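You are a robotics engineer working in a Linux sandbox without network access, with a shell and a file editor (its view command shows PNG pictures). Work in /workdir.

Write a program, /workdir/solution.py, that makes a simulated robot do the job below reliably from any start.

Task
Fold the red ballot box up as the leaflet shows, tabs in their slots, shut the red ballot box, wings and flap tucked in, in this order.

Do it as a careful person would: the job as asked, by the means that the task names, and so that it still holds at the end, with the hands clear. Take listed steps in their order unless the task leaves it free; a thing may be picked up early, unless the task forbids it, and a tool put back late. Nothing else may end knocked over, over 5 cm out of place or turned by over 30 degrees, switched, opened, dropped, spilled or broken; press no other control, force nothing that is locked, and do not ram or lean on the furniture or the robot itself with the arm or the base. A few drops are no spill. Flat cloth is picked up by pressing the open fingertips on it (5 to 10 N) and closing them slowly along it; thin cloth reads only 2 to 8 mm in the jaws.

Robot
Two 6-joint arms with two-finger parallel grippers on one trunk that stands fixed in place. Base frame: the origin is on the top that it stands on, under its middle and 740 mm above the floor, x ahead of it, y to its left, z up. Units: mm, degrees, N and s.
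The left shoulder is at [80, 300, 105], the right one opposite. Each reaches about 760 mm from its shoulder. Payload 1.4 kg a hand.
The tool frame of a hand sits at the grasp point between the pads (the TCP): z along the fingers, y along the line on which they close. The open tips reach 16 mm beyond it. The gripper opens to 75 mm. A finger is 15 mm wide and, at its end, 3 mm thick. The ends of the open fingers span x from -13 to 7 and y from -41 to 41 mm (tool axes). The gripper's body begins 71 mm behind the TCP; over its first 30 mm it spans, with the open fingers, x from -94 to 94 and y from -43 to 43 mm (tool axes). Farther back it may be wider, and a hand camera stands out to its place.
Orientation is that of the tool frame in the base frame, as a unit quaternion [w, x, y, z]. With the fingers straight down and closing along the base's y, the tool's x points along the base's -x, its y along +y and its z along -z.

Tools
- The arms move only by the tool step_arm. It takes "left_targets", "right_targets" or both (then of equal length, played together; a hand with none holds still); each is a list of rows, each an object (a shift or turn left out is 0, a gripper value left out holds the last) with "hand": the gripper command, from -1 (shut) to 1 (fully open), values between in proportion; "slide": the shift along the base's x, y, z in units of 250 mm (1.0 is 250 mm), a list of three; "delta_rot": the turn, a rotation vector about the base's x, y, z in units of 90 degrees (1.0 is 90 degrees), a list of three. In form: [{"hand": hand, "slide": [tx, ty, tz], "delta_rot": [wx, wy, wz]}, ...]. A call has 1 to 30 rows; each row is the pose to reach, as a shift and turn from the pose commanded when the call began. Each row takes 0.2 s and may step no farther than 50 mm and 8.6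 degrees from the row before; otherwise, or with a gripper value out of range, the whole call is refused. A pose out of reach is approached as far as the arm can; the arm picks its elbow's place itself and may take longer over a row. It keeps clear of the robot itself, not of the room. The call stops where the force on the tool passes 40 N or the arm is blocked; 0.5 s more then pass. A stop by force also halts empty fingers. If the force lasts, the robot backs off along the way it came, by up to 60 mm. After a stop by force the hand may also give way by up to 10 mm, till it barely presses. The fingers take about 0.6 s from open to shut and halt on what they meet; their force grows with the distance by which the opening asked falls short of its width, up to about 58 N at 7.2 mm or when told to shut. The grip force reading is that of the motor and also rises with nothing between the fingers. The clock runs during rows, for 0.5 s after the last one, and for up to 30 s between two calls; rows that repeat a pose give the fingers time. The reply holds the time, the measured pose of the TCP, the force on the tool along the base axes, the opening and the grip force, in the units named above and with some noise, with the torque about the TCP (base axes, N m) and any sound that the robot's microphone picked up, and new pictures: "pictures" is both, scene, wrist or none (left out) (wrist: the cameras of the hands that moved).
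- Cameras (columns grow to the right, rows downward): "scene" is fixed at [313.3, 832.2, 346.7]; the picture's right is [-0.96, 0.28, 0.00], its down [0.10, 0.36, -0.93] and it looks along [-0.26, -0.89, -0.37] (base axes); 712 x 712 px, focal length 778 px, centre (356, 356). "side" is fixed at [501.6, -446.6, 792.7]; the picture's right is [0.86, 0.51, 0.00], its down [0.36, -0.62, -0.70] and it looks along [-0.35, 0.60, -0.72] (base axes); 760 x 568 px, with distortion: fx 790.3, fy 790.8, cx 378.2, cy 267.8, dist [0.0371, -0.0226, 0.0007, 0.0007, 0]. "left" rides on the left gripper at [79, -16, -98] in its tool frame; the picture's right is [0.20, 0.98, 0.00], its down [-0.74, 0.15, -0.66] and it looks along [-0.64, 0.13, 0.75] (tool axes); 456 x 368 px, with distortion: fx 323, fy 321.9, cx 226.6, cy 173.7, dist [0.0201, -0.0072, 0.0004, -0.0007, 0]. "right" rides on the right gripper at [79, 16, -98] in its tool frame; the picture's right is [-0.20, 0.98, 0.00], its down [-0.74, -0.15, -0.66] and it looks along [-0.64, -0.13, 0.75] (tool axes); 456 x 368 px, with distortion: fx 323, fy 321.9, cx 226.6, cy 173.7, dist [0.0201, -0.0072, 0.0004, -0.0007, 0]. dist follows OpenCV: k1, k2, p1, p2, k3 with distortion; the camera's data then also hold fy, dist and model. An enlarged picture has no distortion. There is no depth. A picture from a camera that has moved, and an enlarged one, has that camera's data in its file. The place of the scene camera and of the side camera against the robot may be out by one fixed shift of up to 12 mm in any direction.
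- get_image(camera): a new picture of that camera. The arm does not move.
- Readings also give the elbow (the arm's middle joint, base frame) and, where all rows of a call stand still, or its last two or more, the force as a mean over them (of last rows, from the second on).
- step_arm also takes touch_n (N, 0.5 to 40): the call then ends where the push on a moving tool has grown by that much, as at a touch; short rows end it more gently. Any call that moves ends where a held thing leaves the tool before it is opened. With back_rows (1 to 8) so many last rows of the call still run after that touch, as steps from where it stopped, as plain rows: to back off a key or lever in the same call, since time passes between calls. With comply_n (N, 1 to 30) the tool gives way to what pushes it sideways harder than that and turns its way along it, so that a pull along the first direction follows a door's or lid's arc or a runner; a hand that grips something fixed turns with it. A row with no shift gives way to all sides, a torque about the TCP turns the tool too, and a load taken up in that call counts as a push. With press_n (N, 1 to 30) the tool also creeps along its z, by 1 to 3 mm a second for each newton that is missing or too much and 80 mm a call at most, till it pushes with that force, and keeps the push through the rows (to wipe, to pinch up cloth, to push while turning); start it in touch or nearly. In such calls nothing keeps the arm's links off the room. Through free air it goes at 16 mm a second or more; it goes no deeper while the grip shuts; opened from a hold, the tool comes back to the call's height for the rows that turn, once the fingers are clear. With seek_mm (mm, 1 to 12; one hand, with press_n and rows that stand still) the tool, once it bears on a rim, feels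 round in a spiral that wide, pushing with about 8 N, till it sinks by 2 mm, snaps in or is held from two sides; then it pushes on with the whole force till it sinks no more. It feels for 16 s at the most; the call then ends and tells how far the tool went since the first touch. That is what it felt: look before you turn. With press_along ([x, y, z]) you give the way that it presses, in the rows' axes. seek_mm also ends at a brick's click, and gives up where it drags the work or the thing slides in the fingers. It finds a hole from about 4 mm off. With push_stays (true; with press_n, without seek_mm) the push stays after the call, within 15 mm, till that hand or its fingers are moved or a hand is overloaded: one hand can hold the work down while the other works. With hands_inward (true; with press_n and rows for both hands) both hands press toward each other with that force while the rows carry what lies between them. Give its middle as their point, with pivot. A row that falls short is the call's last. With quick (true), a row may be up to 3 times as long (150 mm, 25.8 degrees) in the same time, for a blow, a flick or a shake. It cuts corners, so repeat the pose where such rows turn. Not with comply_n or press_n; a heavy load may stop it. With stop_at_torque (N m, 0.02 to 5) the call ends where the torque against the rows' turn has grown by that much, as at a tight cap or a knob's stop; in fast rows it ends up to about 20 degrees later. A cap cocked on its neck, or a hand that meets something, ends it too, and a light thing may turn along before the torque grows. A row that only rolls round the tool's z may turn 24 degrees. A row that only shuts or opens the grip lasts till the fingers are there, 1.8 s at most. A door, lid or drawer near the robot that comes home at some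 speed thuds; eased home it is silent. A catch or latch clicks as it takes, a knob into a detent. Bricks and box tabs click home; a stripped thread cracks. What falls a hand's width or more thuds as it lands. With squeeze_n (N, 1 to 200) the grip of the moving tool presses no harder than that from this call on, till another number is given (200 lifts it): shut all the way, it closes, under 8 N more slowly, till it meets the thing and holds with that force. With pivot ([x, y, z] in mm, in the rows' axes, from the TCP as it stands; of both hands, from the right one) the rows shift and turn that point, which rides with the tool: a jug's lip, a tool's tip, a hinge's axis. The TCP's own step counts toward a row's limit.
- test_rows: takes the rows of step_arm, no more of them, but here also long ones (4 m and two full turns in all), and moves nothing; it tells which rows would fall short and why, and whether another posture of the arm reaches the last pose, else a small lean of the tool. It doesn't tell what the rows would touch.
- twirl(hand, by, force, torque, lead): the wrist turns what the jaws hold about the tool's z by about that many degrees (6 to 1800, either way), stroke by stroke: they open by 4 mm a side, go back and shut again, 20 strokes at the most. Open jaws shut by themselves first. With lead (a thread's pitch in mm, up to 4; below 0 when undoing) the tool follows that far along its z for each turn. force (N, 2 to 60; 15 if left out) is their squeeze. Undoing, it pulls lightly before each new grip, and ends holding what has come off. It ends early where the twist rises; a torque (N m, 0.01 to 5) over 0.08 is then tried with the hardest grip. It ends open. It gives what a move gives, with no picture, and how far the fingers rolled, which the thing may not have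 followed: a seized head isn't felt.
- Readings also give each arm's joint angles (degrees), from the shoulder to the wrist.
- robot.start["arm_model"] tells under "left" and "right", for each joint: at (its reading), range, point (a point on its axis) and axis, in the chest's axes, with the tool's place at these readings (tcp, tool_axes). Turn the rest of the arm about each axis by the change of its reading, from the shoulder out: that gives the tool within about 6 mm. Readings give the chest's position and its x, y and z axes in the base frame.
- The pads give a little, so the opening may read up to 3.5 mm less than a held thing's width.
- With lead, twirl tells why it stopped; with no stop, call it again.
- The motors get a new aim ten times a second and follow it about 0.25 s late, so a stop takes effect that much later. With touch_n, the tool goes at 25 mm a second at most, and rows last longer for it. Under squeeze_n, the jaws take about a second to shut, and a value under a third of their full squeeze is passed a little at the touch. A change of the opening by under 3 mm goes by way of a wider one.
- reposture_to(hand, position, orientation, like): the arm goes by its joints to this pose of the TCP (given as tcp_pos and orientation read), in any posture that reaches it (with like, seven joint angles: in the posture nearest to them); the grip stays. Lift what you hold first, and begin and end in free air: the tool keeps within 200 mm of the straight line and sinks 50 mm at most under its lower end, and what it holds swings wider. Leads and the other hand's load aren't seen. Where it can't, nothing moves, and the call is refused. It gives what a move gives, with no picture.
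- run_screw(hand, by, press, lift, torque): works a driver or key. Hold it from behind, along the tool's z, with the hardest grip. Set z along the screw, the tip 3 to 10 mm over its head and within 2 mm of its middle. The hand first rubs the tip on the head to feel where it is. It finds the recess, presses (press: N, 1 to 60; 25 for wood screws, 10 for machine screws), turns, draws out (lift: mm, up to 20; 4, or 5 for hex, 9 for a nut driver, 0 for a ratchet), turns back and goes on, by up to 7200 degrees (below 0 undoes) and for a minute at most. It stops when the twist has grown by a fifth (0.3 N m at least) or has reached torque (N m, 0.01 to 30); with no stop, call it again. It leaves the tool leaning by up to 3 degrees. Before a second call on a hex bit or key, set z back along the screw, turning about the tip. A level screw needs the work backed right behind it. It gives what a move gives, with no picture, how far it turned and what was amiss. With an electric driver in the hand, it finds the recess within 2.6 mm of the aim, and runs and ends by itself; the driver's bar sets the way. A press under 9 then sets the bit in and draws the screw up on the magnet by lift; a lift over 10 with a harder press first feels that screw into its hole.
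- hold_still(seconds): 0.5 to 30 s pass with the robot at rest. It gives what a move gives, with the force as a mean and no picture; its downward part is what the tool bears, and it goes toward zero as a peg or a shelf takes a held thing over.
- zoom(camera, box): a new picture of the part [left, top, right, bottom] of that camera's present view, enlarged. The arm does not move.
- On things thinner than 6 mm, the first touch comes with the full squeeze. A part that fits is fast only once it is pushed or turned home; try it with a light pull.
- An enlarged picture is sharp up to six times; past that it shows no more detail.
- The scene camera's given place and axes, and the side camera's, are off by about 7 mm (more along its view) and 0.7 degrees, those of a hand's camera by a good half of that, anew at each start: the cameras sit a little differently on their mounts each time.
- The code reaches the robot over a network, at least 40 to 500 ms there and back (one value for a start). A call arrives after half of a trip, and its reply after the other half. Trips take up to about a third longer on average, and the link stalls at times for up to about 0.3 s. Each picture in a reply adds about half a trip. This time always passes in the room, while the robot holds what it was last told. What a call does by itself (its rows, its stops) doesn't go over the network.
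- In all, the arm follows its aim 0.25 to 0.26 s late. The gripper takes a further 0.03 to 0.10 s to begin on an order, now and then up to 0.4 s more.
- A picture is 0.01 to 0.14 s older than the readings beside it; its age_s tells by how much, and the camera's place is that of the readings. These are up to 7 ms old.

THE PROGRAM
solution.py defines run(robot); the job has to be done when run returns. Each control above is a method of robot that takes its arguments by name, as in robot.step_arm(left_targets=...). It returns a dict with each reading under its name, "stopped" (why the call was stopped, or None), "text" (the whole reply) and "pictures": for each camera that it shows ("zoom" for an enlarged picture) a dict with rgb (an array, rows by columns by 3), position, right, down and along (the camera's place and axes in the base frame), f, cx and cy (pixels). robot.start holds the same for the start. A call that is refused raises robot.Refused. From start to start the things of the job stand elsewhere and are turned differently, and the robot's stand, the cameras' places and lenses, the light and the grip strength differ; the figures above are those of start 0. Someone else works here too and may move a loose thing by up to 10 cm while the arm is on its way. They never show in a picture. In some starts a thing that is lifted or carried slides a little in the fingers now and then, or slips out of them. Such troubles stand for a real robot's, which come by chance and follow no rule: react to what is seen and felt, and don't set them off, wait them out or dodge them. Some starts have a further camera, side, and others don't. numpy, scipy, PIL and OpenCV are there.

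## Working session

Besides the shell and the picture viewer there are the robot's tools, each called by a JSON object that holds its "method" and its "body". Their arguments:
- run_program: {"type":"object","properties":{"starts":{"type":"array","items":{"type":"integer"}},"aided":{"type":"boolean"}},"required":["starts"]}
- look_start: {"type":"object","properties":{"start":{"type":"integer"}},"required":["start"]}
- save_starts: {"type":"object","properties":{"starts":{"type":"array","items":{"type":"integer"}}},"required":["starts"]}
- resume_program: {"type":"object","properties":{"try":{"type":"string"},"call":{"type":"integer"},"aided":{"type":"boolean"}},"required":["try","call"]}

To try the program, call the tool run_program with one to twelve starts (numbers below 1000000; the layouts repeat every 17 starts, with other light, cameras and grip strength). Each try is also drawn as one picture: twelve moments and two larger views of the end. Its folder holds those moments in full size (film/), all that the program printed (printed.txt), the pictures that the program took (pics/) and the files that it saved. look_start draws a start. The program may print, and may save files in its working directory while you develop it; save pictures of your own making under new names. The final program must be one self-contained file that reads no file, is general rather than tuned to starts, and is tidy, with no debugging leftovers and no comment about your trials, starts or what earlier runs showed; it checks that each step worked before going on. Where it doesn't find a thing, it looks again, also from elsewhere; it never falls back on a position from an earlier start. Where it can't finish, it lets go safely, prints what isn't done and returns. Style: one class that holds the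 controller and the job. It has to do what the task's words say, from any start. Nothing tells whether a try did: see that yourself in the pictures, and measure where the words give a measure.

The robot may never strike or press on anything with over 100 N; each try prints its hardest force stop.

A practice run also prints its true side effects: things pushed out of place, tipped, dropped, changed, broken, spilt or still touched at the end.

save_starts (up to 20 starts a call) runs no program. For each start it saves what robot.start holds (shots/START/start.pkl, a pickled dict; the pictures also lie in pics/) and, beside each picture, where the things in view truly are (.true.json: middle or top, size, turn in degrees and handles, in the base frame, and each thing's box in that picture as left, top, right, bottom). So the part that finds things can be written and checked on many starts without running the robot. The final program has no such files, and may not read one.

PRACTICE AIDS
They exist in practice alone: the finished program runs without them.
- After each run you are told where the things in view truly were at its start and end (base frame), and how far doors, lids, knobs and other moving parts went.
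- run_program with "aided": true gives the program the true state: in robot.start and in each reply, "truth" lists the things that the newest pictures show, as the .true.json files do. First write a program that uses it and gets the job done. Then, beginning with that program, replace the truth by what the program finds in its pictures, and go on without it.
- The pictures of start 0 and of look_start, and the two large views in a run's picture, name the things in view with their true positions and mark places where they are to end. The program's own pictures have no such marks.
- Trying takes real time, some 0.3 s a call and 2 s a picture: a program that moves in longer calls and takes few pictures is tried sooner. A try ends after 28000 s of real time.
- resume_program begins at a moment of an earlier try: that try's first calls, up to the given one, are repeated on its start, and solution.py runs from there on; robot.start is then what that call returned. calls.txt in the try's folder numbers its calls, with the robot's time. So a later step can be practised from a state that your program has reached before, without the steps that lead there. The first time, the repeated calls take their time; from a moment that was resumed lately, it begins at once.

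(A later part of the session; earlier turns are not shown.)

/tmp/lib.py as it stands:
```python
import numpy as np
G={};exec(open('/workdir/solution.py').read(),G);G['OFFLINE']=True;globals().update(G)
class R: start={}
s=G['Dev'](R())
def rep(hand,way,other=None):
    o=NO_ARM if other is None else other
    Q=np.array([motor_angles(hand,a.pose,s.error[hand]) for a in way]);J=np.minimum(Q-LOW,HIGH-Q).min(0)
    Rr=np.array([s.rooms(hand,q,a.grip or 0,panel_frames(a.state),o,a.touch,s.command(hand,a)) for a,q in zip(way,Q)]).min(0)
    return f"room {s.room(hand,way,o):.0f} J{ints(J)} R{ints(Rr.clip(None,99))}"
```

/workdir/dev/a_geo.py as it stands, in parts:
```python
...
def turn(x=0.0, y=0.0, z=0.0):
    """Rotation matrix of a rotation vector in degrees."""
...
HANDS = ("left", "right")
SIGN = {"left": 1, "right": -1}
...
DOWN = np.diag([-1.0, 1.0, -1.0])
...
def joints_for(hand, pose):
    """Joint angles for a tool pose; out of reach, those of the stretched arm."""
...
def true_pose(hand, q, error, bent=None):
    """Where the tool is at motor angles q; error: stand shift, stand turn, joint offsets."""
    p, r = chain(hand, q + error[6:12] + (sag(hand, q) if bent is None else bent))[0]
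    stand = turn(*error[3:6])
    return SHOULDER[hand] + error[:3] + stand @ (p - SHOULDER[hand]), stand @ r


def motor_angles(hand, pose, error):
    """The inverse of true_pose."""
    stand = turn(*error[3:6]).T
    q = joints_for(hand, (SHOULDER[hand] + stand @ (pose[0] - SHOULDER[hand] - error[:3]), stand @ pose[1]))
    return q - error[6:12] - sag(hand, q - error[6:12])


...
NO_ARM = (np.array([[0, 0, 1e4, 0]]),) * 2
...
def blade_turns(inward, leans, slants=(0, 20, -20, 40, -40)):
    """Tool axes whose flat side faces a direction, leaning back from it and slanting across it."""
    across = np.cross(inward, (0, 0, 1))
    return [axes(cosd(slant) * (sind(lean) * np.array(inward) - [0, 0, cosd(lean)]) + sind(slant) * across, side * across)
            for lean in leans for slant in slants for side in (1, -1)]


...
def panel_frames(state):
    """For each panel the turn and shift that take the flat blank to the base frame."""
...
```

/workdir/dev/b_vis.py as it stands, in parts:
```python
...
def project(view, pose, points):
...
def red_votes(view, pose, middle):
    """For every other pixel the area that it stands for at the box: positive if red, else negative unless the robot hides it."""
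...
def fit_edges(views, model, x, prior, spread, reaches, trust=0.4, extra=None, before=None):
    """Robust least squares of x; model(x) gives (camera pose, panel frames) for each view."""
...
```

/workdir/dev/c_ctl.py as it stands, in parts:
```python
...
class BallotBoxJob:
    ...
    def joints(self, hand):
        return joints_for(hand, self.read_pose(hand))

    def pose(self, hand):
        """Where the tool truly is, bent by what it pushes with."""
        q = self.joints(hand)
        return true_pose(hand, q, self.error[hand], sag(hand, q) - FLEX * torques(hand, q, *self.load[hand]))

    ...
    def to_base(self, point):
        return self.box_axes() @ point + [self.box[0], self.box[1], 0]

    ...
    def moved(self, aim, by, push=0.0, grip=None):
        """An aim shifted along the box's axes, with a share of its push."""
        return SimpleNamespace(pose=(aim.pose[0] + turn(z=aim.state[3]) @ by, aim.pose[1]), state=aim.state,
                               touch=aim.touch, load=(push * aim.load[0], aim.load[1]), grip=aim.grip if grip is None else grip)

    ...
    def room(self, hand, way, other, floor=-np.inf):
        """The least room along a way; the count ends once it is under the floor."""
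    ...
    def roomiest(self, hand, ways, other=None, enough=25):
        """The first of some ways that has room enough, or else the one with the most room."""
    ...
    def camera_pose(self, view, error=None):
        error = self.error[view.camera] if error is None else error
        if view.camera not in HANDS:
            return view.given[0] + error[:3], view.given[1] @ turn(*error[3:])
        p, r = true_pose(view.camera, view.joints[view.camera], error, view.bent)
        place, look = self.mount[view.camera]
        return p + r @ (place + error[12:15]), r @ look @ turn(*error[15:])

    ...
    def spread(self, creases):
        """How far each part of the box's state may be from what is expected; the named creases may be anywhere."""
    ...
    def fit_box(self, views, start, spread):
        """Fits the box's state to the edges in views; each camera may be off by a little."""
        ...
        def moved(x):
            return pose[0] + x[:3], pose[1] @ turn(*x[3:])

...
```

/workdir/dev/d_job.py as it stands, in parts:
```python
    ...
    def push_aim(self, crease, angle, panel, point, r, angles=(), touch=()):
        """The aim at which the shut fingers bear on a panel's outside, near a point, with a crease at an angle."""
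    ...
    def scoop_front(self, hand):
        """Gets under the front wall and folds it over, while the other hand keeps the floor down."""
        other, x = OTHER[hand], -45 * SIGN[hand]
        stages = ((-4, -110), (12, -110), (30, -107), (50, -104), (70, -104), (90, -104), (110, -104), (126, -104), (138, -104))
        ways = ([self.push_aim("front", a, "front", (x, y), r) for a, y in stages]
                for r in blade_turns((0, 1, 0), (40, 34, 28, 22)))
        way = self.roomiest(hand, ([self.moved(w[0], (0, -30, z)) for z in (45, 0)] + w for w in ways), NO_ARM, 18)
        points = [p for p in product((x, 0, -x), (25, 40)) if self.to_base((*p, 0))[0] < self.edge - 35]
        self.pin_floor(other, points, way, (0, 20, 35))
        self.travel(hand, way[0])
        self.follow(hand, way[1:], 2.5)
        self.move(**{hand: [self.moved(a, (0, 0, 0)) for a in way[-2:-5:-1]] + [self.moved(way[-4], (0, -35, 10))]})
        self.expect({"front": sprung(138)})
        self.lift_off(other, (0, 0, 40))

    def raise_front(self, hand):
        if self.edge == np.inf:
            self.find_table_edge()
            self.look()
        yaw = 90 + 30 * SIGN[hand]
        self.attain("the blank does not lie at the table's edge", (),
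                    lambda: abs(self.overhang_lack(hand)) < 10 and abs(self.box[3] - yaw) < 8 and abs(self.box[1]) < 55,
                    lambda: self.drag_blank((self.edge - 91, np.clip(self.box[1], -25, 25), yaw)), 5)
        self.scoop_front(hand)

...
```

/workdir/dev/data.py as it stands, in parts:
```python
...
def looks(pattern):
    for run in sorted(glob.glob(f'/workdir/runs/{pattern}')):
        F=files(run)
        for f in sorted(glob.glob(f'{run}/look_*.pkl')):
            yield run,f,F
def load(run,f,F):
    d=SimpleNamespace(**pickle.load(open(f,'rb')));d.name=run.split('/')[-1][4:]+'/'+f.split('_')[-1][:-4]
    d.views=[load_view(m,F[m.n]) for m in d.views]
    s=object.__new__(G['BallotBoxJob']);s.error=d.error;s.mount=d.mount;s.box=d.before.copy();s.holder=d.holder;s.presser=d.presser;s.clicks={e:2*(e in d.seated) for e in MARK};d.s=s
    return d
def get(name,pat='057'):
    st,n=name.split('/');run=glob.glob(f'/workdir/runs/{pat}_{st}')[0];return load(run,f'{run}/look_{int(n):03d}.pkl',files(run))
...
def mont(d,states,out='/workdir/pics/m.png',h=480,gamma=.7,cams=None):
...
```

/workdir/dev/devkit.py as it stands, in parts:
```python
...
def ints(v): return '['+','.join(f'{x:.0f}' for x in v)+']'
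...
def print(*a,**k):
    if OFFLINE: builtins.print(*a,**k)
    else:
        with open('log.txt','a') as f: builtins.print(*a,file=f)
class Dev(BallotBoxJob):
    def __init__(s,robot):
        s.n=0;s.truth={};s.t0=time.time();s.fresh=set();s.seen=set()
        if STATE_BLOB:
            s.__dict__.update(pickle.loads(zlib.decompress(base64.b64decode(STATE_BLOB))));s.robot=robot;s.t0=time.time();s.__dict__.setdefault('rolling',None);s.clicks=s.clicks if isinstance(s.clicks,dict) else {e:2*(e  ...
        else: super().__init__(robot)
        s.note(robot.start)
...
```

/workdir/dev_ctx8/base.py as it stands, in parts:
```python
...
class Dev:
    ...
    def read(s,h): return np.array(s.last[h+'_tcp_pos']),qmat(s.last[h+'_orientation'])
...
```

```bash
cd /workdir; cat > /tmp/e2.py <<'E'
exec(open('/tmp/lib.py').read())
print(s.box[:4],s.edge,s.first,s.error['right'][:12])
hand='right';x=-45*SIGN[hand]
stages = ((-4, -110), (12, -110), (30, -107), (50, -104), (70, -104), (90, -104), (110, -104), (126, -104), (138, -104))
for lean in (52,46,40,34,28,22,16):
  for r in blade_turns((0,1,0),(lean,)):
    w=[s.push_aim("front", a, "front", (x, y), r) for a, y in stages]
    w=[s.moved(w[0], (0, -30, z)) for z in (45, 0)] + w
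    if s.room(hand,w,NO_ARM)>-25: print(lean,ints(100*r[:,2]),ints(100*r[:,0]),rep(hand,w))
E
python3 /tmp/e2.py
```

```text
[281.4 -24.1   0.   60.3] 371.5 right [-11.2   4.9  -3.   -0.8  -0.5  -0.   -0.2  -0.8  -1.3  -3.6  -1.    2.4]
52 [64,60,-47] [-77,51,-40] room -4 J[148,64,68,25,26,88] R[99,99,99,-4,1]
46 [64,55,-53] [-77,46,-45] room -13 J[147,68,66,34,30,90] R[99,99,99,-13,-9]
40 [34,60,-72] [-94,22,-26] room -15 J[142,53,36,-5,44,77] R[99,99,99,27,35]
40 [64,49,-59] [-77,41,-49] room -14 J[145,72,64,40,34,91] R[99,99,99,-14,-12]
34 [34,53,-78] [-94,19,-28] room -3 J[140,57,55,11,49,80] R[99,99,99,-3,8]
34 [64,43,-64] [-77,36,-53] room -15 J[144,76,63,46,39,91] R[99,99,99,-15,-14]
28 [34,44,-83] [-94,16,-30] room -1 J[138,63,63,17,54,83] R[99,99,99,-1,4]
22 [34,35,-87] [-94,13,-32] room -20 J[136,66,72,22,59,85] R[99,99,99,-20,-16]
16 [34,26,-90] [-94,9,-33] room -18 J[134,70,77,27,64,86] R[99,99,99,-18,-18]
```

```bash
cd /workdir; cat > /tmp/e2.py <<'E'
exec(open('/tmp/lib.py').read())
hand='right';x=-45*SIGN[hand]
stages = ((-4, -110), (12, -110), (30, -107), (50, -104), (70, -104), (90, -104), (110, -104), (126, -104), (138, -104))
for lean,k in ((40,2),(34,2),(40,0),(34,0)):
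  for r in blade_turns((0,1,0),(lean,))[k:k+2]:
    w=[s.push_aim("front", a, "front", (x, y), r) for a, y in stages]
    w=[s.moved(w[0], (0, -30, z)) for z in (45, 0)] + w
    print(lean,ints(100*r[:,2]),ints(100*r[:,0]),rep(hand,w))
    for a in w[::2]:
        q=motor_angles(hand,a.pose,s.error[hand]);print('    ',ints(a.pose[0]),ints(true_pose(hand,q,s.error[hand])[0]),ints(q),rep(hand,[a]))
E
python3 /tmp/e2.py
```

```text
40 [34,60,-72] [94,-22,26] room -95 J[146,67,68,15,44,-32] R[99,99,99,-6,11]
     [423,-53,-1] [422,-53,-1] [14,46,81,73,48,132] room -43 J[159,72,79,15,46,-14] R[99,99,99,45,51]
     [396,-38,-46] [396,-38,-46] [17,46,93,59,47,136] room -55 J[156,72,82,29,45,-18] R[99,99,99,-6,11]
     [396,-38,16] [396,-38,16] [17,39,89,70,47,136] room -55 J[156,79,86,18,45,-18] R[99,99,99,40,32]
     [370,-23,45] [370,-23,45] [20,32,94,69,47,141] room -68 J[153,86,81,19,45,-23] R[99,99,99,58,34]
     [342,-7,48] [342,-7,48] [24,27,101,64,46,146] room -84 J[149,91,74,24,44,-28] R[99,99,99,60,38]
     [324,3,36] [324,3,36] [27,25,107,57,46,150] room -95 J[146,93,68,31,44,-32] R[99,99,99,48,40]
40 [34,60,-72] [-94,22,-26] room -15 J[142,53,36,-5,44,77] R[99,99,99,27,35]
     [423,-53,9] [423,-53,9] [19,64,38,93,47,-41] room -15 J[154,54,36,-5,45,77] R[99,99,99,77,55]
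     [397,-38,-36] [397,-38,-36] [22,58,61,74,46,-37] room 27 J[151,60,59,14,44,81] R[99,99,99,27,35]
     [396,-37,17] [396,-37,17] [22,55,55,84,46,-37] room 8 J[151,63,53,4,44,81] R[99,99,99,68,35]
     [370,-23,45] [370,-23,45] [25,47,62,81,46,-33] room 14 J[148,71,60,7,44,85] R[99,99,99,85,35]
     [342,-7,48] [342,-7,48] [29,41,72,74,46,-28] room 38 J[144,77,70,14,44,90] R[99,99,99,88,38]
     [324,3,36] [324,3,36] [31,38,79,67,46,-25] room 41 J[142,80,77,21,44,93] R[99,99,99,73,41]
34 [34,53,-78] [94,-19,28] room -103 J[144,72,65,22,49,-34] R[99,99,99,-7,9]
     [422,-53,-4] [422,-53,-4] [15,42,87,66,52,135] room -52 J[158,76,85,22,50,-17] R[99,99,99,43,50]
     [396,-38,-49] [396,-38,-49] [19,42,98,52,51,139] room -64 J[154,76,77,36,49,-21] R[99,99,99,-7,9]
     [397,-38,14] [397,-38,14] [18,35,93,64,51,139] room -63 J[155,83,82,24,49,-21] R[99,99,99,43,31]
     [371,-23,44] [371,-23,44] [22,28,97,64,51,143] room -76 J[151,90,78,24,49,-25] R[99,99,99,64,34]
     [342,-7,48] [342,-7,48] [26,23,104,59,51,149] room -92 J[147,95,71,29,49,-31] R[99,99,99,67,38]
     [324,3,36] [324,3,36] [29,21,110,53,51,152] room -103 J[144,97,65,35,49,-34] R[99,99,99,55,40]
34 [34,53,-78] [-94,19,-28] room -3 J[140,57,55,11,49,80] R[99,99,99,-3,8]
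     [421,-52,-25] [421,-52,-25] [21,57,57,76,51,-38] room 37 J[152,61,55,12,49,80] R[99,99,99,46,42]
     [395,-37,-70] [395,-37,-70] [24,55,72,61,51,-34] room -3 J[149,63,70,27,49,84] R[99,99,99,-3,8]
     [396,-38,16] [396,-38,16] [24,49,62,76,51,-34] room 31 J[149,69,60,12,49,84] R[99,99,99,67,35]
     [370,-23,45] [370,-23,45] [27,43,67,75,51,-30] room 32 J[146,75,65,13,49,88] R[99,99,99,85,35]
     [342,-7,48] [342,-7,48] [30,37,75,69,51,-26] room 38 J[143,81,73,19,49,92] R[99,99,99,87,38]
     [324,3,36] [324,3,36] [33,35,82,63,51,-23] room 41 J[140,83,80,25,49,95] R[99,99,99,76,41]
40 [0,64,-77] [100,0,0] room -76 J[143,51,33,-25,54,-21] R[96,99,99,48,35]
     [424,-53,16] [424,-53,16] [18,67,35,113,62,127] room -76 J[155,51,33,-25,60,-9] R[96,99,99,90,58]
     [398,-38,-29] [397,-38,-29] [21,60,59,95,60,130] room -35 J[152,58,57,-7,58,-12] R[99,99,99,48,36]
     [395,-37,18] [395,-37,18] [21,57,54,103,60,130] room -51 J[152,61,52,-15,58,-12] R[99,99,99,69,35]
     [370,-23,45] [370,-23,45] [24,49,61,102,59,133] room -48 J[149,69,59,-14,57,-15] R[99,99,99,87,35]
     [341,-6,47] [341,-6,47] [27,43,71,96,57,137] room -56 J[146,75,69,-8,55,-19] R[99,99,99,88,37]
     [323,4,34] [323,4,34] [30,41,78,90,56,139] room -64 J[143,77,76,-2,54,-21] R[99,99,99,76,40]
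40 [0,64,-77] [-100,0,0] room -104 J[138,36,13,-32,52,71] R[7,99,99,10,30]
     [424,-53,16] [374,-75,4] [24,78,15,119,59,-47] room -93 J[149,40,13,-31,57,71] R[35,99,99,47,47]
     [398,-38,-29] [372,-51,-33] [27,82,15,113,58,-44] room -76 J[146,36,13,-25,56,74] R[45,99,99,10,30]
     [395,-37,18] [364,-53,10] [27,77,15,118,58,-44] room -100 J[146,41,13,-30,56,74] R[14,99,99,52,35]
     [370,-23,45] [348,-35,38] [30,74,15,120,56,-41] room -102 J[143,44,13,-32,54,77] R[7,99,99,80,35]
     [341,-6,47] [334,-11,44] [33,73,15,119,55,-37] room -92 J[140,45,13,-31,53,81] R[13,99,99,87,35]
     [323,4,34] [323,4,35] [35,66,30,108,54,-35] room -61 J[138,52,28,-20,52,83] R[46,99,99,77,41]
34 [0,56,-83] [100,0,0] room -77 J[141,57,49,-11,59,-26] R[99,99,99,31,35]
     [422,-53,-4] [422,-53,-4] [19,59,51,99,65,131] room -38 J[154,59,49,-11,63,-13] R[99,99,99,83,50]
     [396,-38,-49] [396,-38,-49] [22,55,68,84,64,134] room -47 J[151,63,66,4,62,-16] R[99,99,99,31,36]
     [396,-38,16] [396,-38,16] [22,51,61,96,64,134] room -47 J[151,67,59,-8,62,-16] R[99,99,99,68,35]
     [370,-23,45] [370,-23,45] [25,45,66,96,63,137] room -56 J[148,73,64,-8,61,-19] R[99,99,99,87,35]
     [341,-6,47] [341,-6,47] [29,39,74,91,61,141] room -69 J[144,79,72,-3,59,-23] R[99,99,99,88,37]
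     [323,4,35] [323,4,35] [32,37,81,85,61,144] room -77 J[141,81,79,3,59,-26] R[99,99,99,76,40]
34 [0,56,-83] [-100,0,0] room -93 J[136,35,13,-29,57,75] R[11,99,99,40,17]
     [422,-53,-4] [388,-69,-12] [26,78,15,113,63,-43] room -76 J[147,40,13,-25,61,75] R[45,99,99,48,35]
     [396,-38,-49] [385,-44,-51] [28,82,15,108,62,-40] room -59 J[145,36,13,-20,60,78] R[56,99,99,46,17]
     [396,-38,16] [375,-49,9] [28,75,15,115,62,-40] room -88 J[145,43,13,-27,60,78] R[20,99,99,52,35]
     [370,-23,45] [356,-31,40] [31,72,15,117,61,-37] room -92 J[142,46,13,-29,59,81] R[11,99,99,82,33]
     [341,-6,47] [340,-7,47] [35,71,15,116,60,-33] room -83 J[138,47,13,-28,58,85] R[16,99,99,89,37]
     [323,4,35] [323,4,35] [37,60,40,101,59,-31] room -38 J[136,58,38,-13,57,87] R[65,99,99,77,41]
```

```bash
cd /workdir; cat > /tmp/e2.py <<'E'
exec(open('/tmp/lib.py').read())
hand='right';x=-45*SIGN[hand]
stages = ((-4, -110), (12, -110), (30, -107), (50, -104), (70, -104), (90, -104), (110, -104), (126, -104), (138, -104))
for edge in (290,330,355,375,400):
  for yaw,y0 in ((60,-25),(60,25),(52,0)):
    s.edge=edge;s.box[[0,1,3]]=edge-91,y0,yaw;res=[]
    for lean,slant in product((46,40,37,34,28),(0,10,20,25,30,35,40)):
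      for r in blade_turns((0,1,0),(lean,),(slant,)):
        w=[s.push_aim("front", a, "front", (x, y), r) for a, y in stages]
        w=[s.moved(w[0], (0, y, z)) for y,z in ((-24,25),(-24,0))] + w
        res.append((round(s.room(hand,w,NO_ARM,5)),lean,slant,int(np.sign(r[0,0]))))
    print(edge,yaw,y0,sorted(res)[::-1][:6])
E
python3 /tmp/e2.py; grep -h "plan\|STEP" runs/058_start2[06]/log.txt | head; python3 - <<'E'
import pickle,glob
for f in sorted(glob.glob('/workdir/runs/05[4-8]*/')):
    c=sorted(glob.glob(f+'ck_[0-9]*.pkl'))
    if c:
        d=pickle.load(open(c[-1],'rb'));print(f[-14:],d.get('edge'))
E
```

```text
290 60 -25 [(32, 46, 20, -1), (25, 40, 20, -1), (25, 37, 10, -1), (22, 46, 25, -1), (22, 34, 10, -1), (18, 37, 20, -1)]
290 60 25 [(32, 46, 20, -1), (28, 37, 10, -1), (25, 40, 20, -1), (22, 46, 25, -1), (22, 34, 10, -1), (21, 40, 10, -1)]
290 52 0 [(30, 46, 20, -1), (30, 46, 10, -1), (29, 40, 10, -1), (27, 37, 10, -1), (24, 40, 20, -1), (22, 34, 10, -1)]
330 60 -25 [(26, 40, 20, -1), (23, 46, 25, -1), (19, 37, 20, -1), (17, 46, 20, -1), (14, 40, 25, -1), (12, 46, 30, -1)]
330 60 25 [(26, 46, 20, -1), (26, 40, 20, -1), (23, 46, 25, -1), (20, 37, 20, -1), (15, 40, 25, -1), (13, 46, 30, -1)]
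330 52 0 [(31, 46, 20, -1), (28, 37, 10, -1), (25, 40, 20, -1), (23, 40, 10, -1), (22, 46, 25, -1), (22, 34, 10, -1)]
355 60 -25 [(24, 46, 25, -1), (24, 40, 20, -1), (20, 37, 20, -1), (15, 40, 25, -1), (13, 46, 30, -1), (5, 28, 10, -1)]
355 60 25 [(27, 40, 20, -1), (24, 46, 25, -1), (20, 37, 20, -1), (16, 40, 25, -1), (13, 46, 30, -1), (4, 40, 30, -1)]
355 52 0 [(32, 46, 20, -1), (26, 40, 20, -1), (23, 46, 25, -1), (19, 37, 20, -1), (18, 34, 10, -1), (14, 40, 25, -1)]
375 60 -25 [(17, 37, 20, -1), (16, 40, 25, -1), (14, 46, 30, -1), (4, 46, 25, -1), (4, 40, 30, -1), (4, 40, 20, -1)]
375 60 25 [(21, 37, 20, -1), (16, 40, 25, -1), (14, 46, 30, -1), (12, 46, 25, -1), (4, 40, 30, -1), (4, 37, 25, -1)]
375 52 0 [(26, 40, 20, -1), (25, 46, 20, -1), (24, 46, 25, -1), (20, 37, 20, -1), (15, 40, 25, -1), (13, 46, 30, -1)]
400 60 -25 [(13, 46, 30, -1), (11, 40, 25, -1), (4, 40, 30, -1), (4, 37, 25, -1), (3, 34, 20, -1), (2, 46, 35, -1)]
400 60 25 [(15, 46, 30, -1), (8, 40, 25, -1), (5, 40, 30, -1), (4, 37, 25, -1), (4, 34, 20, -1), (3, 46, 35, -1)]
400 52 0 [(27, 40, 20, -1), (24, 46, 25, -1), (21, 37, 20, -1), (16, 40, 25, -1), (14, 46, 30, -1), (4, 37, 25, -1)]
STEP the front wall is not raised ['front'] t 90.6 real 105
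STEP the blank does not lie at the table's edge () t 120.7 real 134
STEP the blank does not lie at the table's edge () t 162.1 real 185
STEP the back wall is not raised ['back', 'front', 'lid', 'back ear+', 'back ear-'] t 241.6 real 279
 plan left [101,79,53,16,31,24] z [34,-76,-55] x [-94,-28,-20] q [52,19,137,-11,69,54] 0.4s
STEP the front ear is not folded in ['front ear-'] t 330.4 real 406
 plan left [89,66,86,19,56,14] z [47,0,-88] x [-88,0,-47] q [51,-4,129,38,67,-54] 0.4s
STEP the back ear is not folded in ['back ear-'] t 427.4 real 537
 plan left [26,107,158,40,30,14] z [50,40,-77] x [87,-21,45] q [32,-2,146,-1,70,104] 0.4s
STEP a side wall is not raised ['outer-'] t 464.2 real 601
ns/054_start0/ 359.0
s/054_start12/ 309.0
s/055_start14/ 321.5
ns/055_start3/ 321.5
ns/055_start9/ 359.0
ns/057_start0/ 359.0
s/057_start10/ 359.0
s/057_start14/ 321.5
ns/057_start3/ 321.5
ns/057_start9/ 359.0
s/058_start18/ 309.0
s/058_start20/ 321.5
s/058_start22/ 359.0
s/058_start24/ 321.5
s/058_start26/ 359.0
s/058_start27/ 371.5
```

```bash
cd /workdir; python3 - <<'E'
p='dev/d_job.py';s=open(p).read()
s=s.replace('''for r in blade_turns((0, 1, 0), (40, 34, 28, 22)))
        way = self.roomiest(hand, ([self.moved(w[0], (0, -30, z)) for z in (45, 0)] + w for w in ways), NO_ARM, 18)''','''for r in blade_turns((0, 1, 0), (40, 46, 36), (20, -20, 10, -10, 28, -28)))
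        way = self.roomiest(hand, ([self.moved(w[0], (0, -25, z)) for z in (28, 0)] + w for w in ways), NO_ARM, 18)''')
s=s.replace("yaw = 90 + 30 * SIGN[hand]\n","yaw = 90 + np.interp(self.edge, (320, 360), (30, 38)) * SIGN[hand]\n")
s=s.replace("self.edge - 91,","self.edge - 90,")
open(p,'w').write(s)
E
./mk 014_start11 cal; (python3 dev/off.py 10 372 > /tmp/o1.txt 2>&1 &  python3 dev/off.py 5 360 > /tmp/o2.txt 2>&1; wait); cut -c1-150 /tmp/o1.txt | grep -v "^STEP"; echo; cut -c1-150 /tmp/o2.txt | grep -v "^STEP"
```

```text
/workdir/runs/014_start11/ck_cal.pkl call 50
Traceback (most recent call last):
  File "/workdir/dev/off.py", line 33, in <module>
    G['run'](R())
    ~~~~~~~~^^^^^
  File "<string>", line 1901, in run
  File "/workdir/dev/off.py", line 27, in init
    oldi(s,r)
    ~~~~^^^^^
  File "<string>", line 1790, in __init__
AttributeError: 'Dev' object has no attribute 'clicks'

Traceback (most recent call last):
  File "/workdir/dev/off.py", line 33, in <module>
    G['run'](R())
    ~~~~~~~~^^^^^
  File "<string>", line 1901, in run
  File "/workdir/dev/off.py", line 27, in init
    oldi(s,r)
    ~~~~^^^^^
  File "<string>", line 1790, in __init__
AttributeError: 'Dev' object has no attribute 'clicks'
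```

```bash
cd /workdir; ./lg 058 24 0 | grep -A1 "^look" | grep -v "^--" | head -40; sed -n 1,60p dev/data.py
```

```text
look#70  [189,48,2] 69/0 
 see x1 ag0.82 least0.38 12s 
look#88  [218,32,2] 62/0 
 see x1 ag0.82 least0.54 15s 
look#115  [218,32,2] 62/0 F=78
 see x1 ag0.86 least0.56 16s 
look#127 R[3,-58,25]f[0,-0,5]g2 [190,-87,2] -13/0 
 see x1 ag0.91 least0.65 9s 
look#163  [182,-89,2] -13/0 F=62 B=87 L=-19 be+=-36 be-=-36
 see x1 ag0.87 least0.68 21s 
look#182 R[1,-56,25]f[1,-1,4]g2 [223,0,2] -104/0 B=83 L=-19 be+=-36 fe-=-27 be-=-36
 see x3 ag0.70 least0.32 145s ERR t++3
look#190  [223,0,2] -104/0 F=78 B=83 L=-19 be+=-36 fe-=-27 be-=-36
 see x1 ag0.89 least0.70 13s 
look#202 R[45,-53,25]f[0,-0,2]g2 [222,0,2] -104/0 
 see x1 ag0.80 least0.56 15s 
look#223 R[46,-53,24]f[0,-0,3]g2 [223,-1,2] -105/0 B=82 L=-19 be+=-36 fe-=87 be-=-36
 see x2 ag0.80 least0.54 95s 
look#233  [223,-2,2] -105/0 F=78 B=81 L=-19 be+=-35 fe-=87 be-=-36
 see x1 ag0.90 least0.76 14s 
look#246 R[45,-54,25]f[2,0,3]g2 [224,0,2] -105/0 
 see x1 ag0.81 least0.57 12s 
look#256  [225,-2,2] -104/0 F=78 B=80 L=-19 be+=-35 fe-=87 be-=-36
 see x1 ag0.91 least0.76 14s 
look#268 R[45,-53,26]f[1,-0,2]g2 [223,0,2] -104/0 
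 see x1 ag0.78 least0.55 39s 
look#295 R[44,-53,25]f[0,-1,3]g2 [223,0,2] -104/0 B=80 L=-19 be+=-35 fe-=87 be-=83
 see x3 ag0.77 least0.37 161s ERR t-+3
look#311 R[46,-53,27]f[1,-0,3]g2 [224,2,2] -105/0 B=81 L=-19 be+=-35 fe-=87 be-=83 o-=42
 see x1 ag0.75 least0.45 36s ERR o--4 t-+4
look#321 R[46,-53,26]f[0,-0,2]g2 [222,4,2] -104/0 B=88 L=-13 be+=-34 fe-=88 be-=84 o-=41
 see x1 ag0.78 least0.54 36s ERR o--4 t-+5
look#352 R[44,-52,25]f[-1,-0,3]g2 [221,7,2] -103/0 
 see x3 ag0.73 least0.24 127s 
look#365  [234,16,2] -79/0 B=85 L=-18 be+=-34
 see x1 ag0.88 least0.34 22s 
look#377 L[-44,-54,24]f[-1,-0,3]g2 [224,11,2] -75/0 
 see x1 ag0.81 least0.35 16s 
look#402 L[-44,-54,24]f[-1,0,4]g2 [227,12,2] -74/0 B=85 L=-18 fe+=93 be+=-34
 see x3 ag0.74 least0.21 156s ERR fe++4 t++3
"offline looks: load(run) -> list of look dicts with full views"
import numpy as np, glob, json, pickle, os, re
from PIL import Image
G={};exec(open('/workdir/solution.py').read().rsplit('STATE_BLOB=',1)[0]+'STATE_BLOB=None',G);G['OFFLINE']=True
globals().update({k:v for k,v in G.items() if not k.startswith('__')})
def files(run):
    calls=[int(l.split()[0]) for l in open(f'{run}/calls.txt') if re.search('get_image|zoom',l)]
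    js=sorted(f for f in glob.glob(f'{run}/pics/*.json') if not os.path.basename(f).startswith('000') and 'true' not in f)
    js.sort(key=lambda f:int(os.path.basename(f).split('_')[0]))
    calls=calls[len(calls)-len(js):]
    return dict(zip(calls,js))
def load_view(meta,f):
    j=json.load(open(f));j['rgb']=np.array(Image.open(f[:-4]+'png').convert('RGB'))
    if 'zoom' in f:
        k=785/j['f'];j['rgb']=cv2.resize(j['rgb'],None,fx=k,fy=k,interpolation=cv2.INTER_AREA);j['f']*=k;j['cx']*=k;j['cy']*=k
    v=make_view(j,meta.camera);assert np.allclose(v.given[0],meta.given[0],atol=.2),(f,v.given[0],meta.given[0])
    for k,x in meta.__dict__.items():
        if k not in('rgb','excess','red','size','focal','centre'): setattr(v,k,x)
    return v
def looks(pattern):
    for run in sorted(glob.glob(f'/workdir/runs/{pattern}')):
        F=files(run)
        for f in sorted(glob.glob(f'{run}/look_*.pkl')):
            yield run,f,F
def load(run,f,F):
    d=SimpleNamespace(**pickle.load(open(f,'rb')));d.name=run.split('/')[-1][4:]+'/'+f.split('_')[-1][:-4]
    d.views=[load_view(m,F[m.n]) for m in d.views]
    s=object.__new__(G['BallotBoxJob']);s.error=d.error;s.mount=d.mount;s.box=d.before.copy();s.holder=d.holder;s.presser=d.presser;s.clicks={e:2*(e in d.seated) for e in MARK};d.s=s
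    return d
def get(name,pat='057'):
    st,n=name.split('/');run=glob.glob(f'/workdir/runs/{pat}_{st}')[0];return load(run,f'{run}/look_{int(n):03d}.pkl',files(run))
def desc(x,ref=None,th=1.5):
    return ' '.join(f'{short(n) if n in NAMES else n}={x[i]-(0 if ref is None else ref[i]):.0f}' for n,i in STATE.items() if abs(x[i]-(0 if ref is None else ref[i]))>th)
def wire(im,view,pose,state,col=(0,255,255),sc=1):
    r,p=panel_frames(state);pan=RIM[:,0].astype(int)
    pts=np.einsum('nij,nj->ni',r[pan,:,:2],RIM[:,1:3])+p[pan];ok=((pts-pose[0])@pose[1][:,2]>20)
    vis=first_hit((r,p),pose[0],pts-pose[0])>1-7/np.linalg.norm(pts-pose[0],axis=1)
    for u in project(view,pose,pts[ok&vis]): cv2.circle(im,tuple(np.round((u+.5)*sc-.5).astype(int).tolist()),1,col,-1)
def mont(d,states,out='/workdir/pics/m.png',h=480,gamma=.7,cams=None):
    ims=[]
    for v in d.views:
        if cams and v.camera not in cams: continue
        sc=h/v.rgb.shape[0];im=cv2.resize((255*(v.rgb/255.)**gamma).astype(np.uint8),None,fx=sc,fy=sc,interpolation=cv2.INTER_CUBIC if sc>1 else cv2.INTER_AREA)
        for st,col in zip(states,((0,255,255),(255,255,0),(0,255,0))): wire(im,v,d.s.camera_pose(v),st,col,sc)
        ims.append(im[:h])
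    rows=[np.hstack(ims[i:i+2]) for i in range(0,len(ims),2)];w=max(r.shape[1] for r in rows)
    im=np.vstack([np.pad(r,((0,0),(0,w-r.shape[1]),(0,0))) for r in rows])
    if out: Image.fromarray(im).save(out)
    return im
```

```bash
cd /workdir; sed -i "s/s.clicks=s.clicks if isinstance(s.clicks,dict)/s.clicks=s.clicks if isinstance(s.__dict__.get('clicks'),dict)/" dev/devkit.py; ./mk 014_start11 cal; (python3 dev/off.py 10 372 > /tmp/o1.txt 2>&1 &  python3 dev/off.py 5 360 > /tmp/o2.txt 2>&1; wait); cut -c1-150 /tmp/o1.txt | grep -v "^STEP"; echo; cut -c1-150 /tmp/o2.txt | grep -v "^STEP"
cat > /tmp/e3.py <<'E'
import sys;sys.path.insert(0,'/workdir/dev')
from data import *
for n in ('start24/295','start24/352','start24/402'):
    d=get(n,'058')
    for v in d.views: v.pose=d.s.camera_pose(v);v.votes=red_votes(v,v.pose,d.s.to_base((0,0,30)))
    f=d.s.fit_box(d.views,d.found,d.s.spread(d.creases))
    print(n,[(v.camera,len(m.sought),int(a.sum())) for v,m,a in zip(d.views,f.matches,f.agree)],f.doubt[:4])
d.views=d.views[-3:];mont(d,[d.found])
E
python3 /tmp/e3.py
```

```text
/workdir/runs/014_start11/ck_cal.pkl call 50
 plan left [93,89,63,15,24,24] z [34,-76,-55] x [-94,-28,-20] q [50,20,136,-10,67,54] 0.6s
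 plan left [79,65,88,43,42,11] z [64,0,-77] x [-77,-0,-64] q [41,-8,136,32,53,-57] 0.3s
 plan left [33,99,148,40,28,10] z [49,41,-77] x [87,-19,45] q [30,-4,148,-2,69,107] 0.3s
 plan right [79,65,88,43,42,11] z [-64,0,-77] x [77,-0,-64] q [41,-8,136,32,53,-57] 0.5s
 plan right [33,99,148,40,28,10] z [-49,41,-77] x [-87,-19,45] q [30,-4,148,-2,69,107] 0.4s
 plan right [48,158,169,70,86,15] z [-79,0,-62] x [-62,-0,79] q [18,6,123,46,38,95] 0.1s
 plan left [49,156,165,69,86,15] z [79,-0,-62] x [62,0,79] q [18,5,124,46,38,95] 0.1s
 plan left [17,69,100,75,129,23] z [62,59,-53] x [-79,46,-41] q [69,-30,123,31,107,-50] 0.2s
 plan left [45,121,89,63,106,15] z [57,41,-71] x [-82,29,-50] q [77,-11,132,18,103,-30] 0.1s
DONE
DONE n 350 t 721.6999999999991 real 36

 plan right [93,89,63,15,24,24] z [-34,-76,-55] x [94,-28,-20] q [50,20,136,-10,67,54] 0.4s
 plan right [79,65,88,43,42,11] z [-64,0,-77] x [77,-0,-64] q [41,-8,136,32,53,-57] 0.4s
 plan right [33,99,148,40,28,10] z [-49,41,-77] x [-87,-19,45] q [30,-4,148,-2,69,107] 0.3s
 plan left [79,65,88,43,42,11] z [64,0,-77] x [-77,-0,-64] q [41,-8,136,32,53,-57] 0.5s
 plan left [33,99,148,40,28,10] z [49,41,-77] x [87,-19,45] q [30,-4,148,-2,69,107] 0.5s
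 plan left [48,158,169,70,86,15] z [79,0,-62] x [62,-0,79] q [18,6,123,46,38,95] 0.1s
 plan right [49,156,165,69,86,15] z [-79,-0,-62] x [-62,0,79] q [18,5,124,46,38,95] 0.1s
 plan right [17,69,100,75,129,23] z [-62,59,-53] x [79,46,-41] q [69,-30,123,31,107,-50] 0.2s
 plan right [45,121,89,63,106,15] z [-57,41,-71] x [82,29,-50] q [77,-11,132,18,103,-30] 0.1s
DONE
DONE n 347 t 713.3999999999991 real 34
start24/295 [('left', 291, 92), ('left', 222, 190), ('left', 209, 188), ('scene', 383, 349), ('side', 326, 281)] [0.7 0.8 0.  0.1]
start24/352 [('left', 257, 48), ('left', 252, 179), ('left', 215, 200), ('scene', 403, 365), ('side', 310, 265)] [0.7 0.8 0.  0.1]
start24/402 [('right', 266, 130), ('right', 257, 94), ('right', 255, 202), ('scene', 336, 322), ('side', 334, 309)] [0.8 1.1 0.  0.2]
```

View /workdir/pics/m.png

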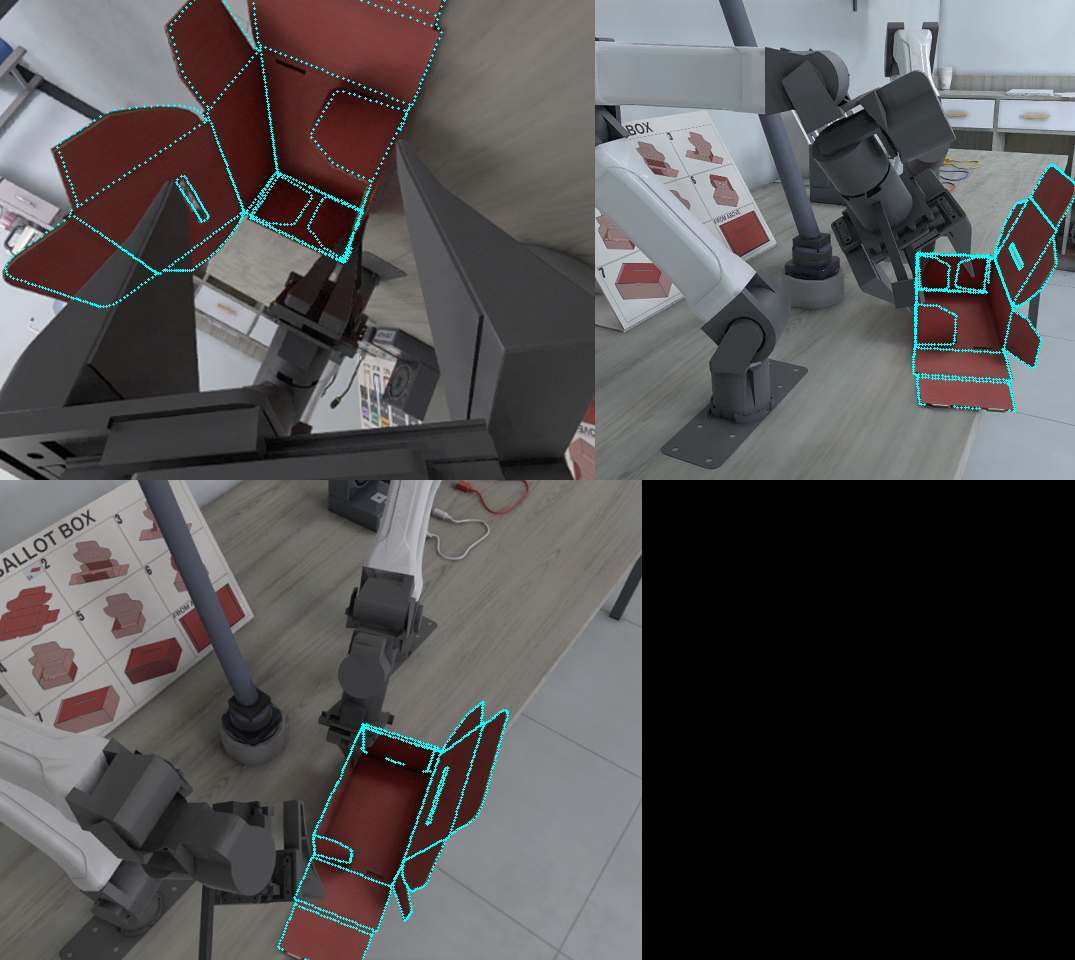

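```bash
cd /workdir; cat > /tmp/e3.py <<'E'
import sys;sys.path.insert(0,'/workdir/dev')
from data import *
for st in ('start24','start22','start26','start18','start20'):
  L=[x for x in looks('058_'+st)]
  for run,f,F in L[4:12:3]:
    d=load(run,f,F);fr=panel_frames(d.found);out=[]
    for v in d.views:
        if v.camera not in HANDS: continue
        pose=d.s.camera_pose(v)
        mv=lambda x:(pose[0]+x[:3],pose[1]@turn(*x[3:]))
        fit=fit_edges([v],lambda x:[(mv(x),fr)],np.zeros(6),np.zeros(6),np.array([8,8,8,2,2,2.]),(12,8,5,3,3))
        c=d.s.to_base((0,0,30));u=project(v,mv(fit.x),c)-project(v,pose,c)
        out.append(f'{v.camera[0]} q{ints(v.joints[v.camera])} {np.round(fit.x,1)} px{np.round(u,1)} {fit.share[0]:.2f}')
    print(d.name,*out,sep='\n    ')
E
python3 /tmp/e3.py; head -12 runs/058_start24/log.txt | cut -c1-600
```

```text
start24/163
    l q[14,-28,139,52,17,81] [3.3 1.  1.8 0.4 0.2 0. ] px[1.5 1.3] 0.91
    r q[51,-44,128,76,93,-63] [ 5.3  0.3 -2.6 -1.8  0.6  0.5] px[ 0.2 -6.4] 0.98
start24/202
    l q[80,-51,133,62,122,-98] [-0.5  3.6 -1.4 -0.3  1.4  0.6] px[-4.8 -1.3] 0.95
start24/246
    l q[81,-51,133,62,123,-98] [ 0.4  4.4 -1.5 -0.3  1.6  0.5] px[-5.4 -0.9] 0.96
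start22/163
    l q[64,-47,127,72,99,-54] [ 1.5  1.4  2.6 -0.3 -0.1 -0.1] px[-1.5 -1.9] 0.88
    r q[90,-12,102,75,124,-52] [ 0.3  0.7 -0.7  0.1  0.3  0.1] px[-1.5  0.8] 0.80
start22/218
    r q[80,-48,131,55,126,-99] [-0.  -1.4 -1.4 -0.4 -0.4  0. ] px[ 0.3 -1.9] 0.95
    r q[16,-18,113,75,39,64] [ 1.8 -0.   1.7 -0.  -0.3 -0.1] px[ 0.1 -0.8] 0.99
start22/264
    r q[80,-48,132,55,126,-98] [-1.1 -0.5 -0.8 -0.  -0.  -0. ] px[-0.7 -1. ] 0.93
start26/161
    l q[89,-12,100,76,120,-58] [ 0.4  0.1  0.1 -0.  -0.1 -0.1] px[0.2 0.3] 0.86
    r q[59,-49,128,76,98,-52] [-0.5 -0.8  2.8  0.   0.   0. ] px[ 0.4 -1.5] 0.99
start26/195
    l q[80,-47,131,56,122,-104] [ 0.7 -0.3  0.3 -0.1  0.  -0.1] px[-0.6  0.2] 0.97
start26/249
    l q[79,-46,131,55,123,-104] [ 0.4 -1.3  2.1 -0.  -0.2 -0.1] px[-0.7 -0. ] 0.93
start18/163
    l q[89,-14,102,77,122,-56] [-1.9  0.2 -0.8  0.4  0.3  0.1] px[-0.1  1.4] 0.90
    r q[64,-48,127,74,97,-49] [-0.3  0.1  2.9 -0.   0.  -0.2] px[ 0.9 -2.3] 0.99
start18/197
    l q[78,-50,133,58,123,-103] [-2.5  5.4 -1.4  0.4  1.1  0.4] px[-1.7  0.8] 0.93
start18/247
    l q[78,-49,133,58,123,-103] [-1.7  5.8 -1.9  0.3  1.1  0.4] px[-1.3  0.9] 0.95
start20/146
    l q[92,-12,101,76,124,-56] [-1.   1.2 -3.5 -0.2  0.5  0.1] px[-0. -0.] 0.99
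start20/205
    l q[79,-28,112,73,120,-71] [-0.4 -0.8 -1.3 -0.2  0.2  0.2] px[-0.6 -1.5] 0.95
    r q[69,-34,116,75,115,-79] [ 2.   2.  -1.3 -0.3  0.2  0.3] px[ 0.3 -0.8] 0.97
start20/250
    l q[84,-47,131,56,128,-101] [-0.8  2.2  0.2 -0.   0.7  0.2] px[-2.4 -0.6] 0.96
found [200.  60.   0.  66.] [189.0, 48.0, 2.0] ['scene', 'side']
share [0.81, 0.95] apexes 0
still True 29 [189.0, 48.0, 2.0]
still True 52 [189.0, 48.0, 2.0]
share [0.81, 0.94, 0.7, 0.82, 0.89, 0.89, 0.84, 0.8, 0.06, 0.85, 0.87, 0.7, 0.83, 0.86, 0.85, 0.7, 0.96, 0.9, 0.85, 0.8, 0.5, 0.06] apexes 6
[204.2  43.8   0.   67.8] {'left': array([ 4.4, -7.3, -1.1, -0.3, -1.4, -0. ,  0.8,  0.4, -0.5, -2.7,  1.8, -1.7,  2.1, -2.7, -0.4, -0. , -0. , -0.1]), 'right': array([-19.2,  -3.2,  -1.3,  -0.2,  -1.4,  -0.1,  -0.8,   0.3,  -1.2,  -6.3,  -0.2,  -2.2,   0.4,   1.6,  -5.7,   0.2,   0.3,   0.1]), 'scene': array([ 5.4,  8.2, -3.4, -0.7, -0.3,  0.5]), 'side': array([ 6.3,  0. , -4.3,  0.1, -0. ,  0.1])}
gauge [14.6 -1.8  0. ] -0.721474226440975
STEP the front wall is not raised ['front'] t 93.0 real 102
look#70  [189,48,2] 69/0 
 see x1 ag0.82 least0.38 12s 
STEP the blank does not lie at the table's edge () t 122.9 real 130
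look#88  [218,32,2] 62/0 
```

```bash
cd /workdir; cat > /tmp/e4.py <<'E'
import sys;sys.path.insert(0,'/workdir/dev')
from data import *
rows={}
for f in sorted(glob.glob('/workdir/runs/0[1-5]*/ck_cal.pkl')):
    d=pickle.load(open(f,'rb'))
    if 'dpos' in d: rows[f.split('/')[-2].split('_')[1]]=d
print(list(rows))
def err(d,h,pose):
    q=joints_for(h,pose);p,r=true_pose(h,q,d['error'][h]);return turn(z=-d['dyaw'])@(p-d['dpos'])-pose[0]
for k,d in rows.items():
    print(k,ints(d['dpos']),round(d['dyaw'],1),*[f"{ints(d['error'][h][:3]-d['dpos'])}{np.round(d['error'][h][3:12],1)} tip{ints(err(d,h,(np.array([397,296*SIGN[h],100.]),DOWN)))}{ints(err(d,h,(np.array([200,0,30.]),DOWN)))}" for h in HANDS],sep=' ')
res=[]
for x,y,z,lean in product(range(100,520,50),range(-100,400,50),(0,60,120,200),(-20,0,20,40)):
    E=np.array([err(d,h,(np.array([x,y*SIGN[h],z*1.]),turn(y=-lean)@DOWN))*[1,SIGN[h],1] for d in rows.values() for h in HANDS])
    res.append((np.linalg.norm(E.std(0)),x,y,z,lean,E.mean(0),E.std(0)))
for r in sorted(res,key=lambda r:r[0])[:8]: print(r)
E
python3 /tmp/e4.py
```

```text
['start3', 'start11', 'start0', 'start12', 'start14', 'start9', 'start10', 'start18', 'start20', 'start22', 'start24', 'start26', 'start27']
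start3 [6,0,0] 0.3 [4,3,-0][ 0.1 -1.3  0.1 -0.9  0.   0.6  0.4 -2.   2.7] tip[-1,-2,0][1,6,-3] [-13,1,-0][-0.2 -0.9 -0.  -0.2 -0.1 -0.6 -3.4  0.1  2.5] tip[1,-0,0][-3,14,-2]
start11 [2,4,0] -0.1 [-14,-3,1][ 0.3 -0.6  0.  -0.2 -0.5 -0.2 -3.4 -0.3 -2.2] tip[-0,-0,0][-6,-12,-1] [4,4,-0][-0.1 -1.2  0.1  0.9 -0.4  0.7 -0.6  2.6 -0.1] tip[2,2,1][5,-2,-5]
start0 [-3,3,0] -0.0 [9,-1,-1][-0.  -0.9 -0.   0.3 -0.7  0.6  1.5  1.8  2.1] tip[-2,2,2][7,11,-3] [7,5,-4][ 0.2 -1.2  0.   0.3 -0.6  0.6  0.7  0.6  0.1] tip[-1,5,-0][4,-3,-4]
start12 [-9,3,0] -0.3 [4,-1,-1][ 0.1 -0.7 -0.   0.4 -0.3 -0.   0.1  0.   1.7] tip[-0,-3,-0][0,1,-3] [12,-3,1][ 0.   0.  -0.  -0.3 -1.2  1.7  1.7  0.2  4. ] tip[-3,-1,-2][4,-17,-3]
start14 [7,-2,0] 0.2 [0,4,-3][-0.2 -0.5  0.  -0.3 -0.6 -0.8  0.5 -1.1  2.2] tip[1,-1,1][-1,1,1] [-7,3,4][-0.2 -0.7  0.   0.2 -0.4  0.7 -3.   1.6  3. ] tip[0,-1,-0][1,7,-3]
start9 [-3,2,0] 0.1 [0,0,-0][ 0.  -1.3 -0.   0.2  0.3  0.  -0.5  0.9  3.6] tip[1,-1,-0][2,-0,-5] [6,3,-7][-0.3 -0.9  0.   0.2 -0.7 -0.8  1.6 -0.6 -4.7] tip[-1,2,1][1,-5,-3]
start10 [-1,0,0] 0.1 [8,-4,1][-0.3 -1.2 -0.   0.4 -0.1  1.   0.6  1.3 -2. ] tip[-1,-2,0][4,8,-3] [-19,-0,8][-0.9 -0.5  0.   0.1 -0.7  1.1 -6.2 -0.8  2.4] tip[1,4,2][-11,18,-2]
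start18 [2,2,0] -0.3 [-7,-1,4][ 0.6 -0.8  0.   0.  -0.5  0.7 -3.1 -0.6  0.6] tip[0,-2,2][-4,-7,-2] [10,4,-6][ 0.3 -0.8  0.   0.6 -0.1 -0.9  3.2  2.8 -2.4] tip[-1,-1,0][9,-10,-3]
start20 [2,0,0] 0.3 [2,3,-3][-0.1 -1.2  0.1 -1.2  0.1 -0.   1.  -2.2  2.4] tip[-2,0,-1][1,7,-3] [-11,0,1][ 0.2 -1.3  0.   0.3  0.4 -0.5 -3.5 -0.   3. ] tip[3,3,1][-3,15,-1]
start22 [-4,1,0] -0.1 [16,-0,-1][ 0.2 -0.9 -0.   0.8 -0.4  0.5  2.4  0.9  2.4] tip[1,-3,1][7,12,-4] [3,-0,-3][ 0.2 -0.6 -0.  -0.4 -0.4 -0.3  0.6 -1.6 -3. ] tip[0,0,-1][-0,-4,-0]
start24 [15,-2,0] -0.7 [-10,-6,-1][-0.3 -1.4 -0.   0.8  0.4 -0.5 -2.7  1.8 -1.7] tip[-2,1,-0][-2,-11,-3] [-34,-1,-1][-0.2 -1.4 -0.1 -0.8  0.3 -1.2 -6.3 -0.2 -2.2] tip[1,-3,1][-12,23,-2]
start26 [-0,9,0] -0.0 [0,0,-1][-0.2 -1.3 -0.   0.4  0.2 -0.2 -0.2  1.   3.4] tip[-0,-1,0][2,-0,-3] [8,1,-3][ 0.3 -1.6  0.   0.3  0.1  0.2  0.5 -0.8 -3.9] tip[3,2,-0][3,-5,-3]
start27 [6,5,0] 0.3 [7,-2,-1][-0.2 -1.2 -0.   0.2  0.   0.1  1.3  1.3 -2.1] tip[-0,1,1][6,9,-3] [-17,-1,-3][-0.8 -0.5 -0.  -0.2 -0.8 -1.3 -3.6 -1.   2.4] tip[1,2,2][-7,18,-2]
(np.float64(2.4854899332552125), 350, 300, 120, 0, array([-0.1, -0.9,  0.7]), array([1.5, 1.8, 0.9]))
(np.float64(2.5021261655231117), 400, 300, 120, 0, array([ 0. , -1. ,  0.4]), array([1.4, 1.9, 0.9]))
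(np.float64(2.547295861821452), 300, 300, 120, 0, array([-0.2, -0.9,  0.7]), array([1.5, 1.9, 0.9]))
(np.float64(2.5648474095046505), 450, 250, 60, 0, array([ 0.2, -1.1, -0.2]), array([1.4, 2. , 0.9]))
(np.float64(2.607801629586868), 400, 300, 60, 0, array([ 0.1, -0.9,  0.4]), array([1.6, 1.8, 0.9]))
(np.float64(2.6250720832309273), 350, 300, 60, 0, array([ 0.1, -0.9,  0.7]), array([1.8, 1.8, 0.8]))
(np.float64(2.6477922476330726), 450, 300, 120, 0, array([ 0.4, -1.1, -0. ]), array([1.5, 2. , 1. ]))
(np.float64(2.658336210502405), 450, 300, 60, 0, array([ 0.2, -1. , -0.1]), array([1.5, 2. , 1. ]))
```

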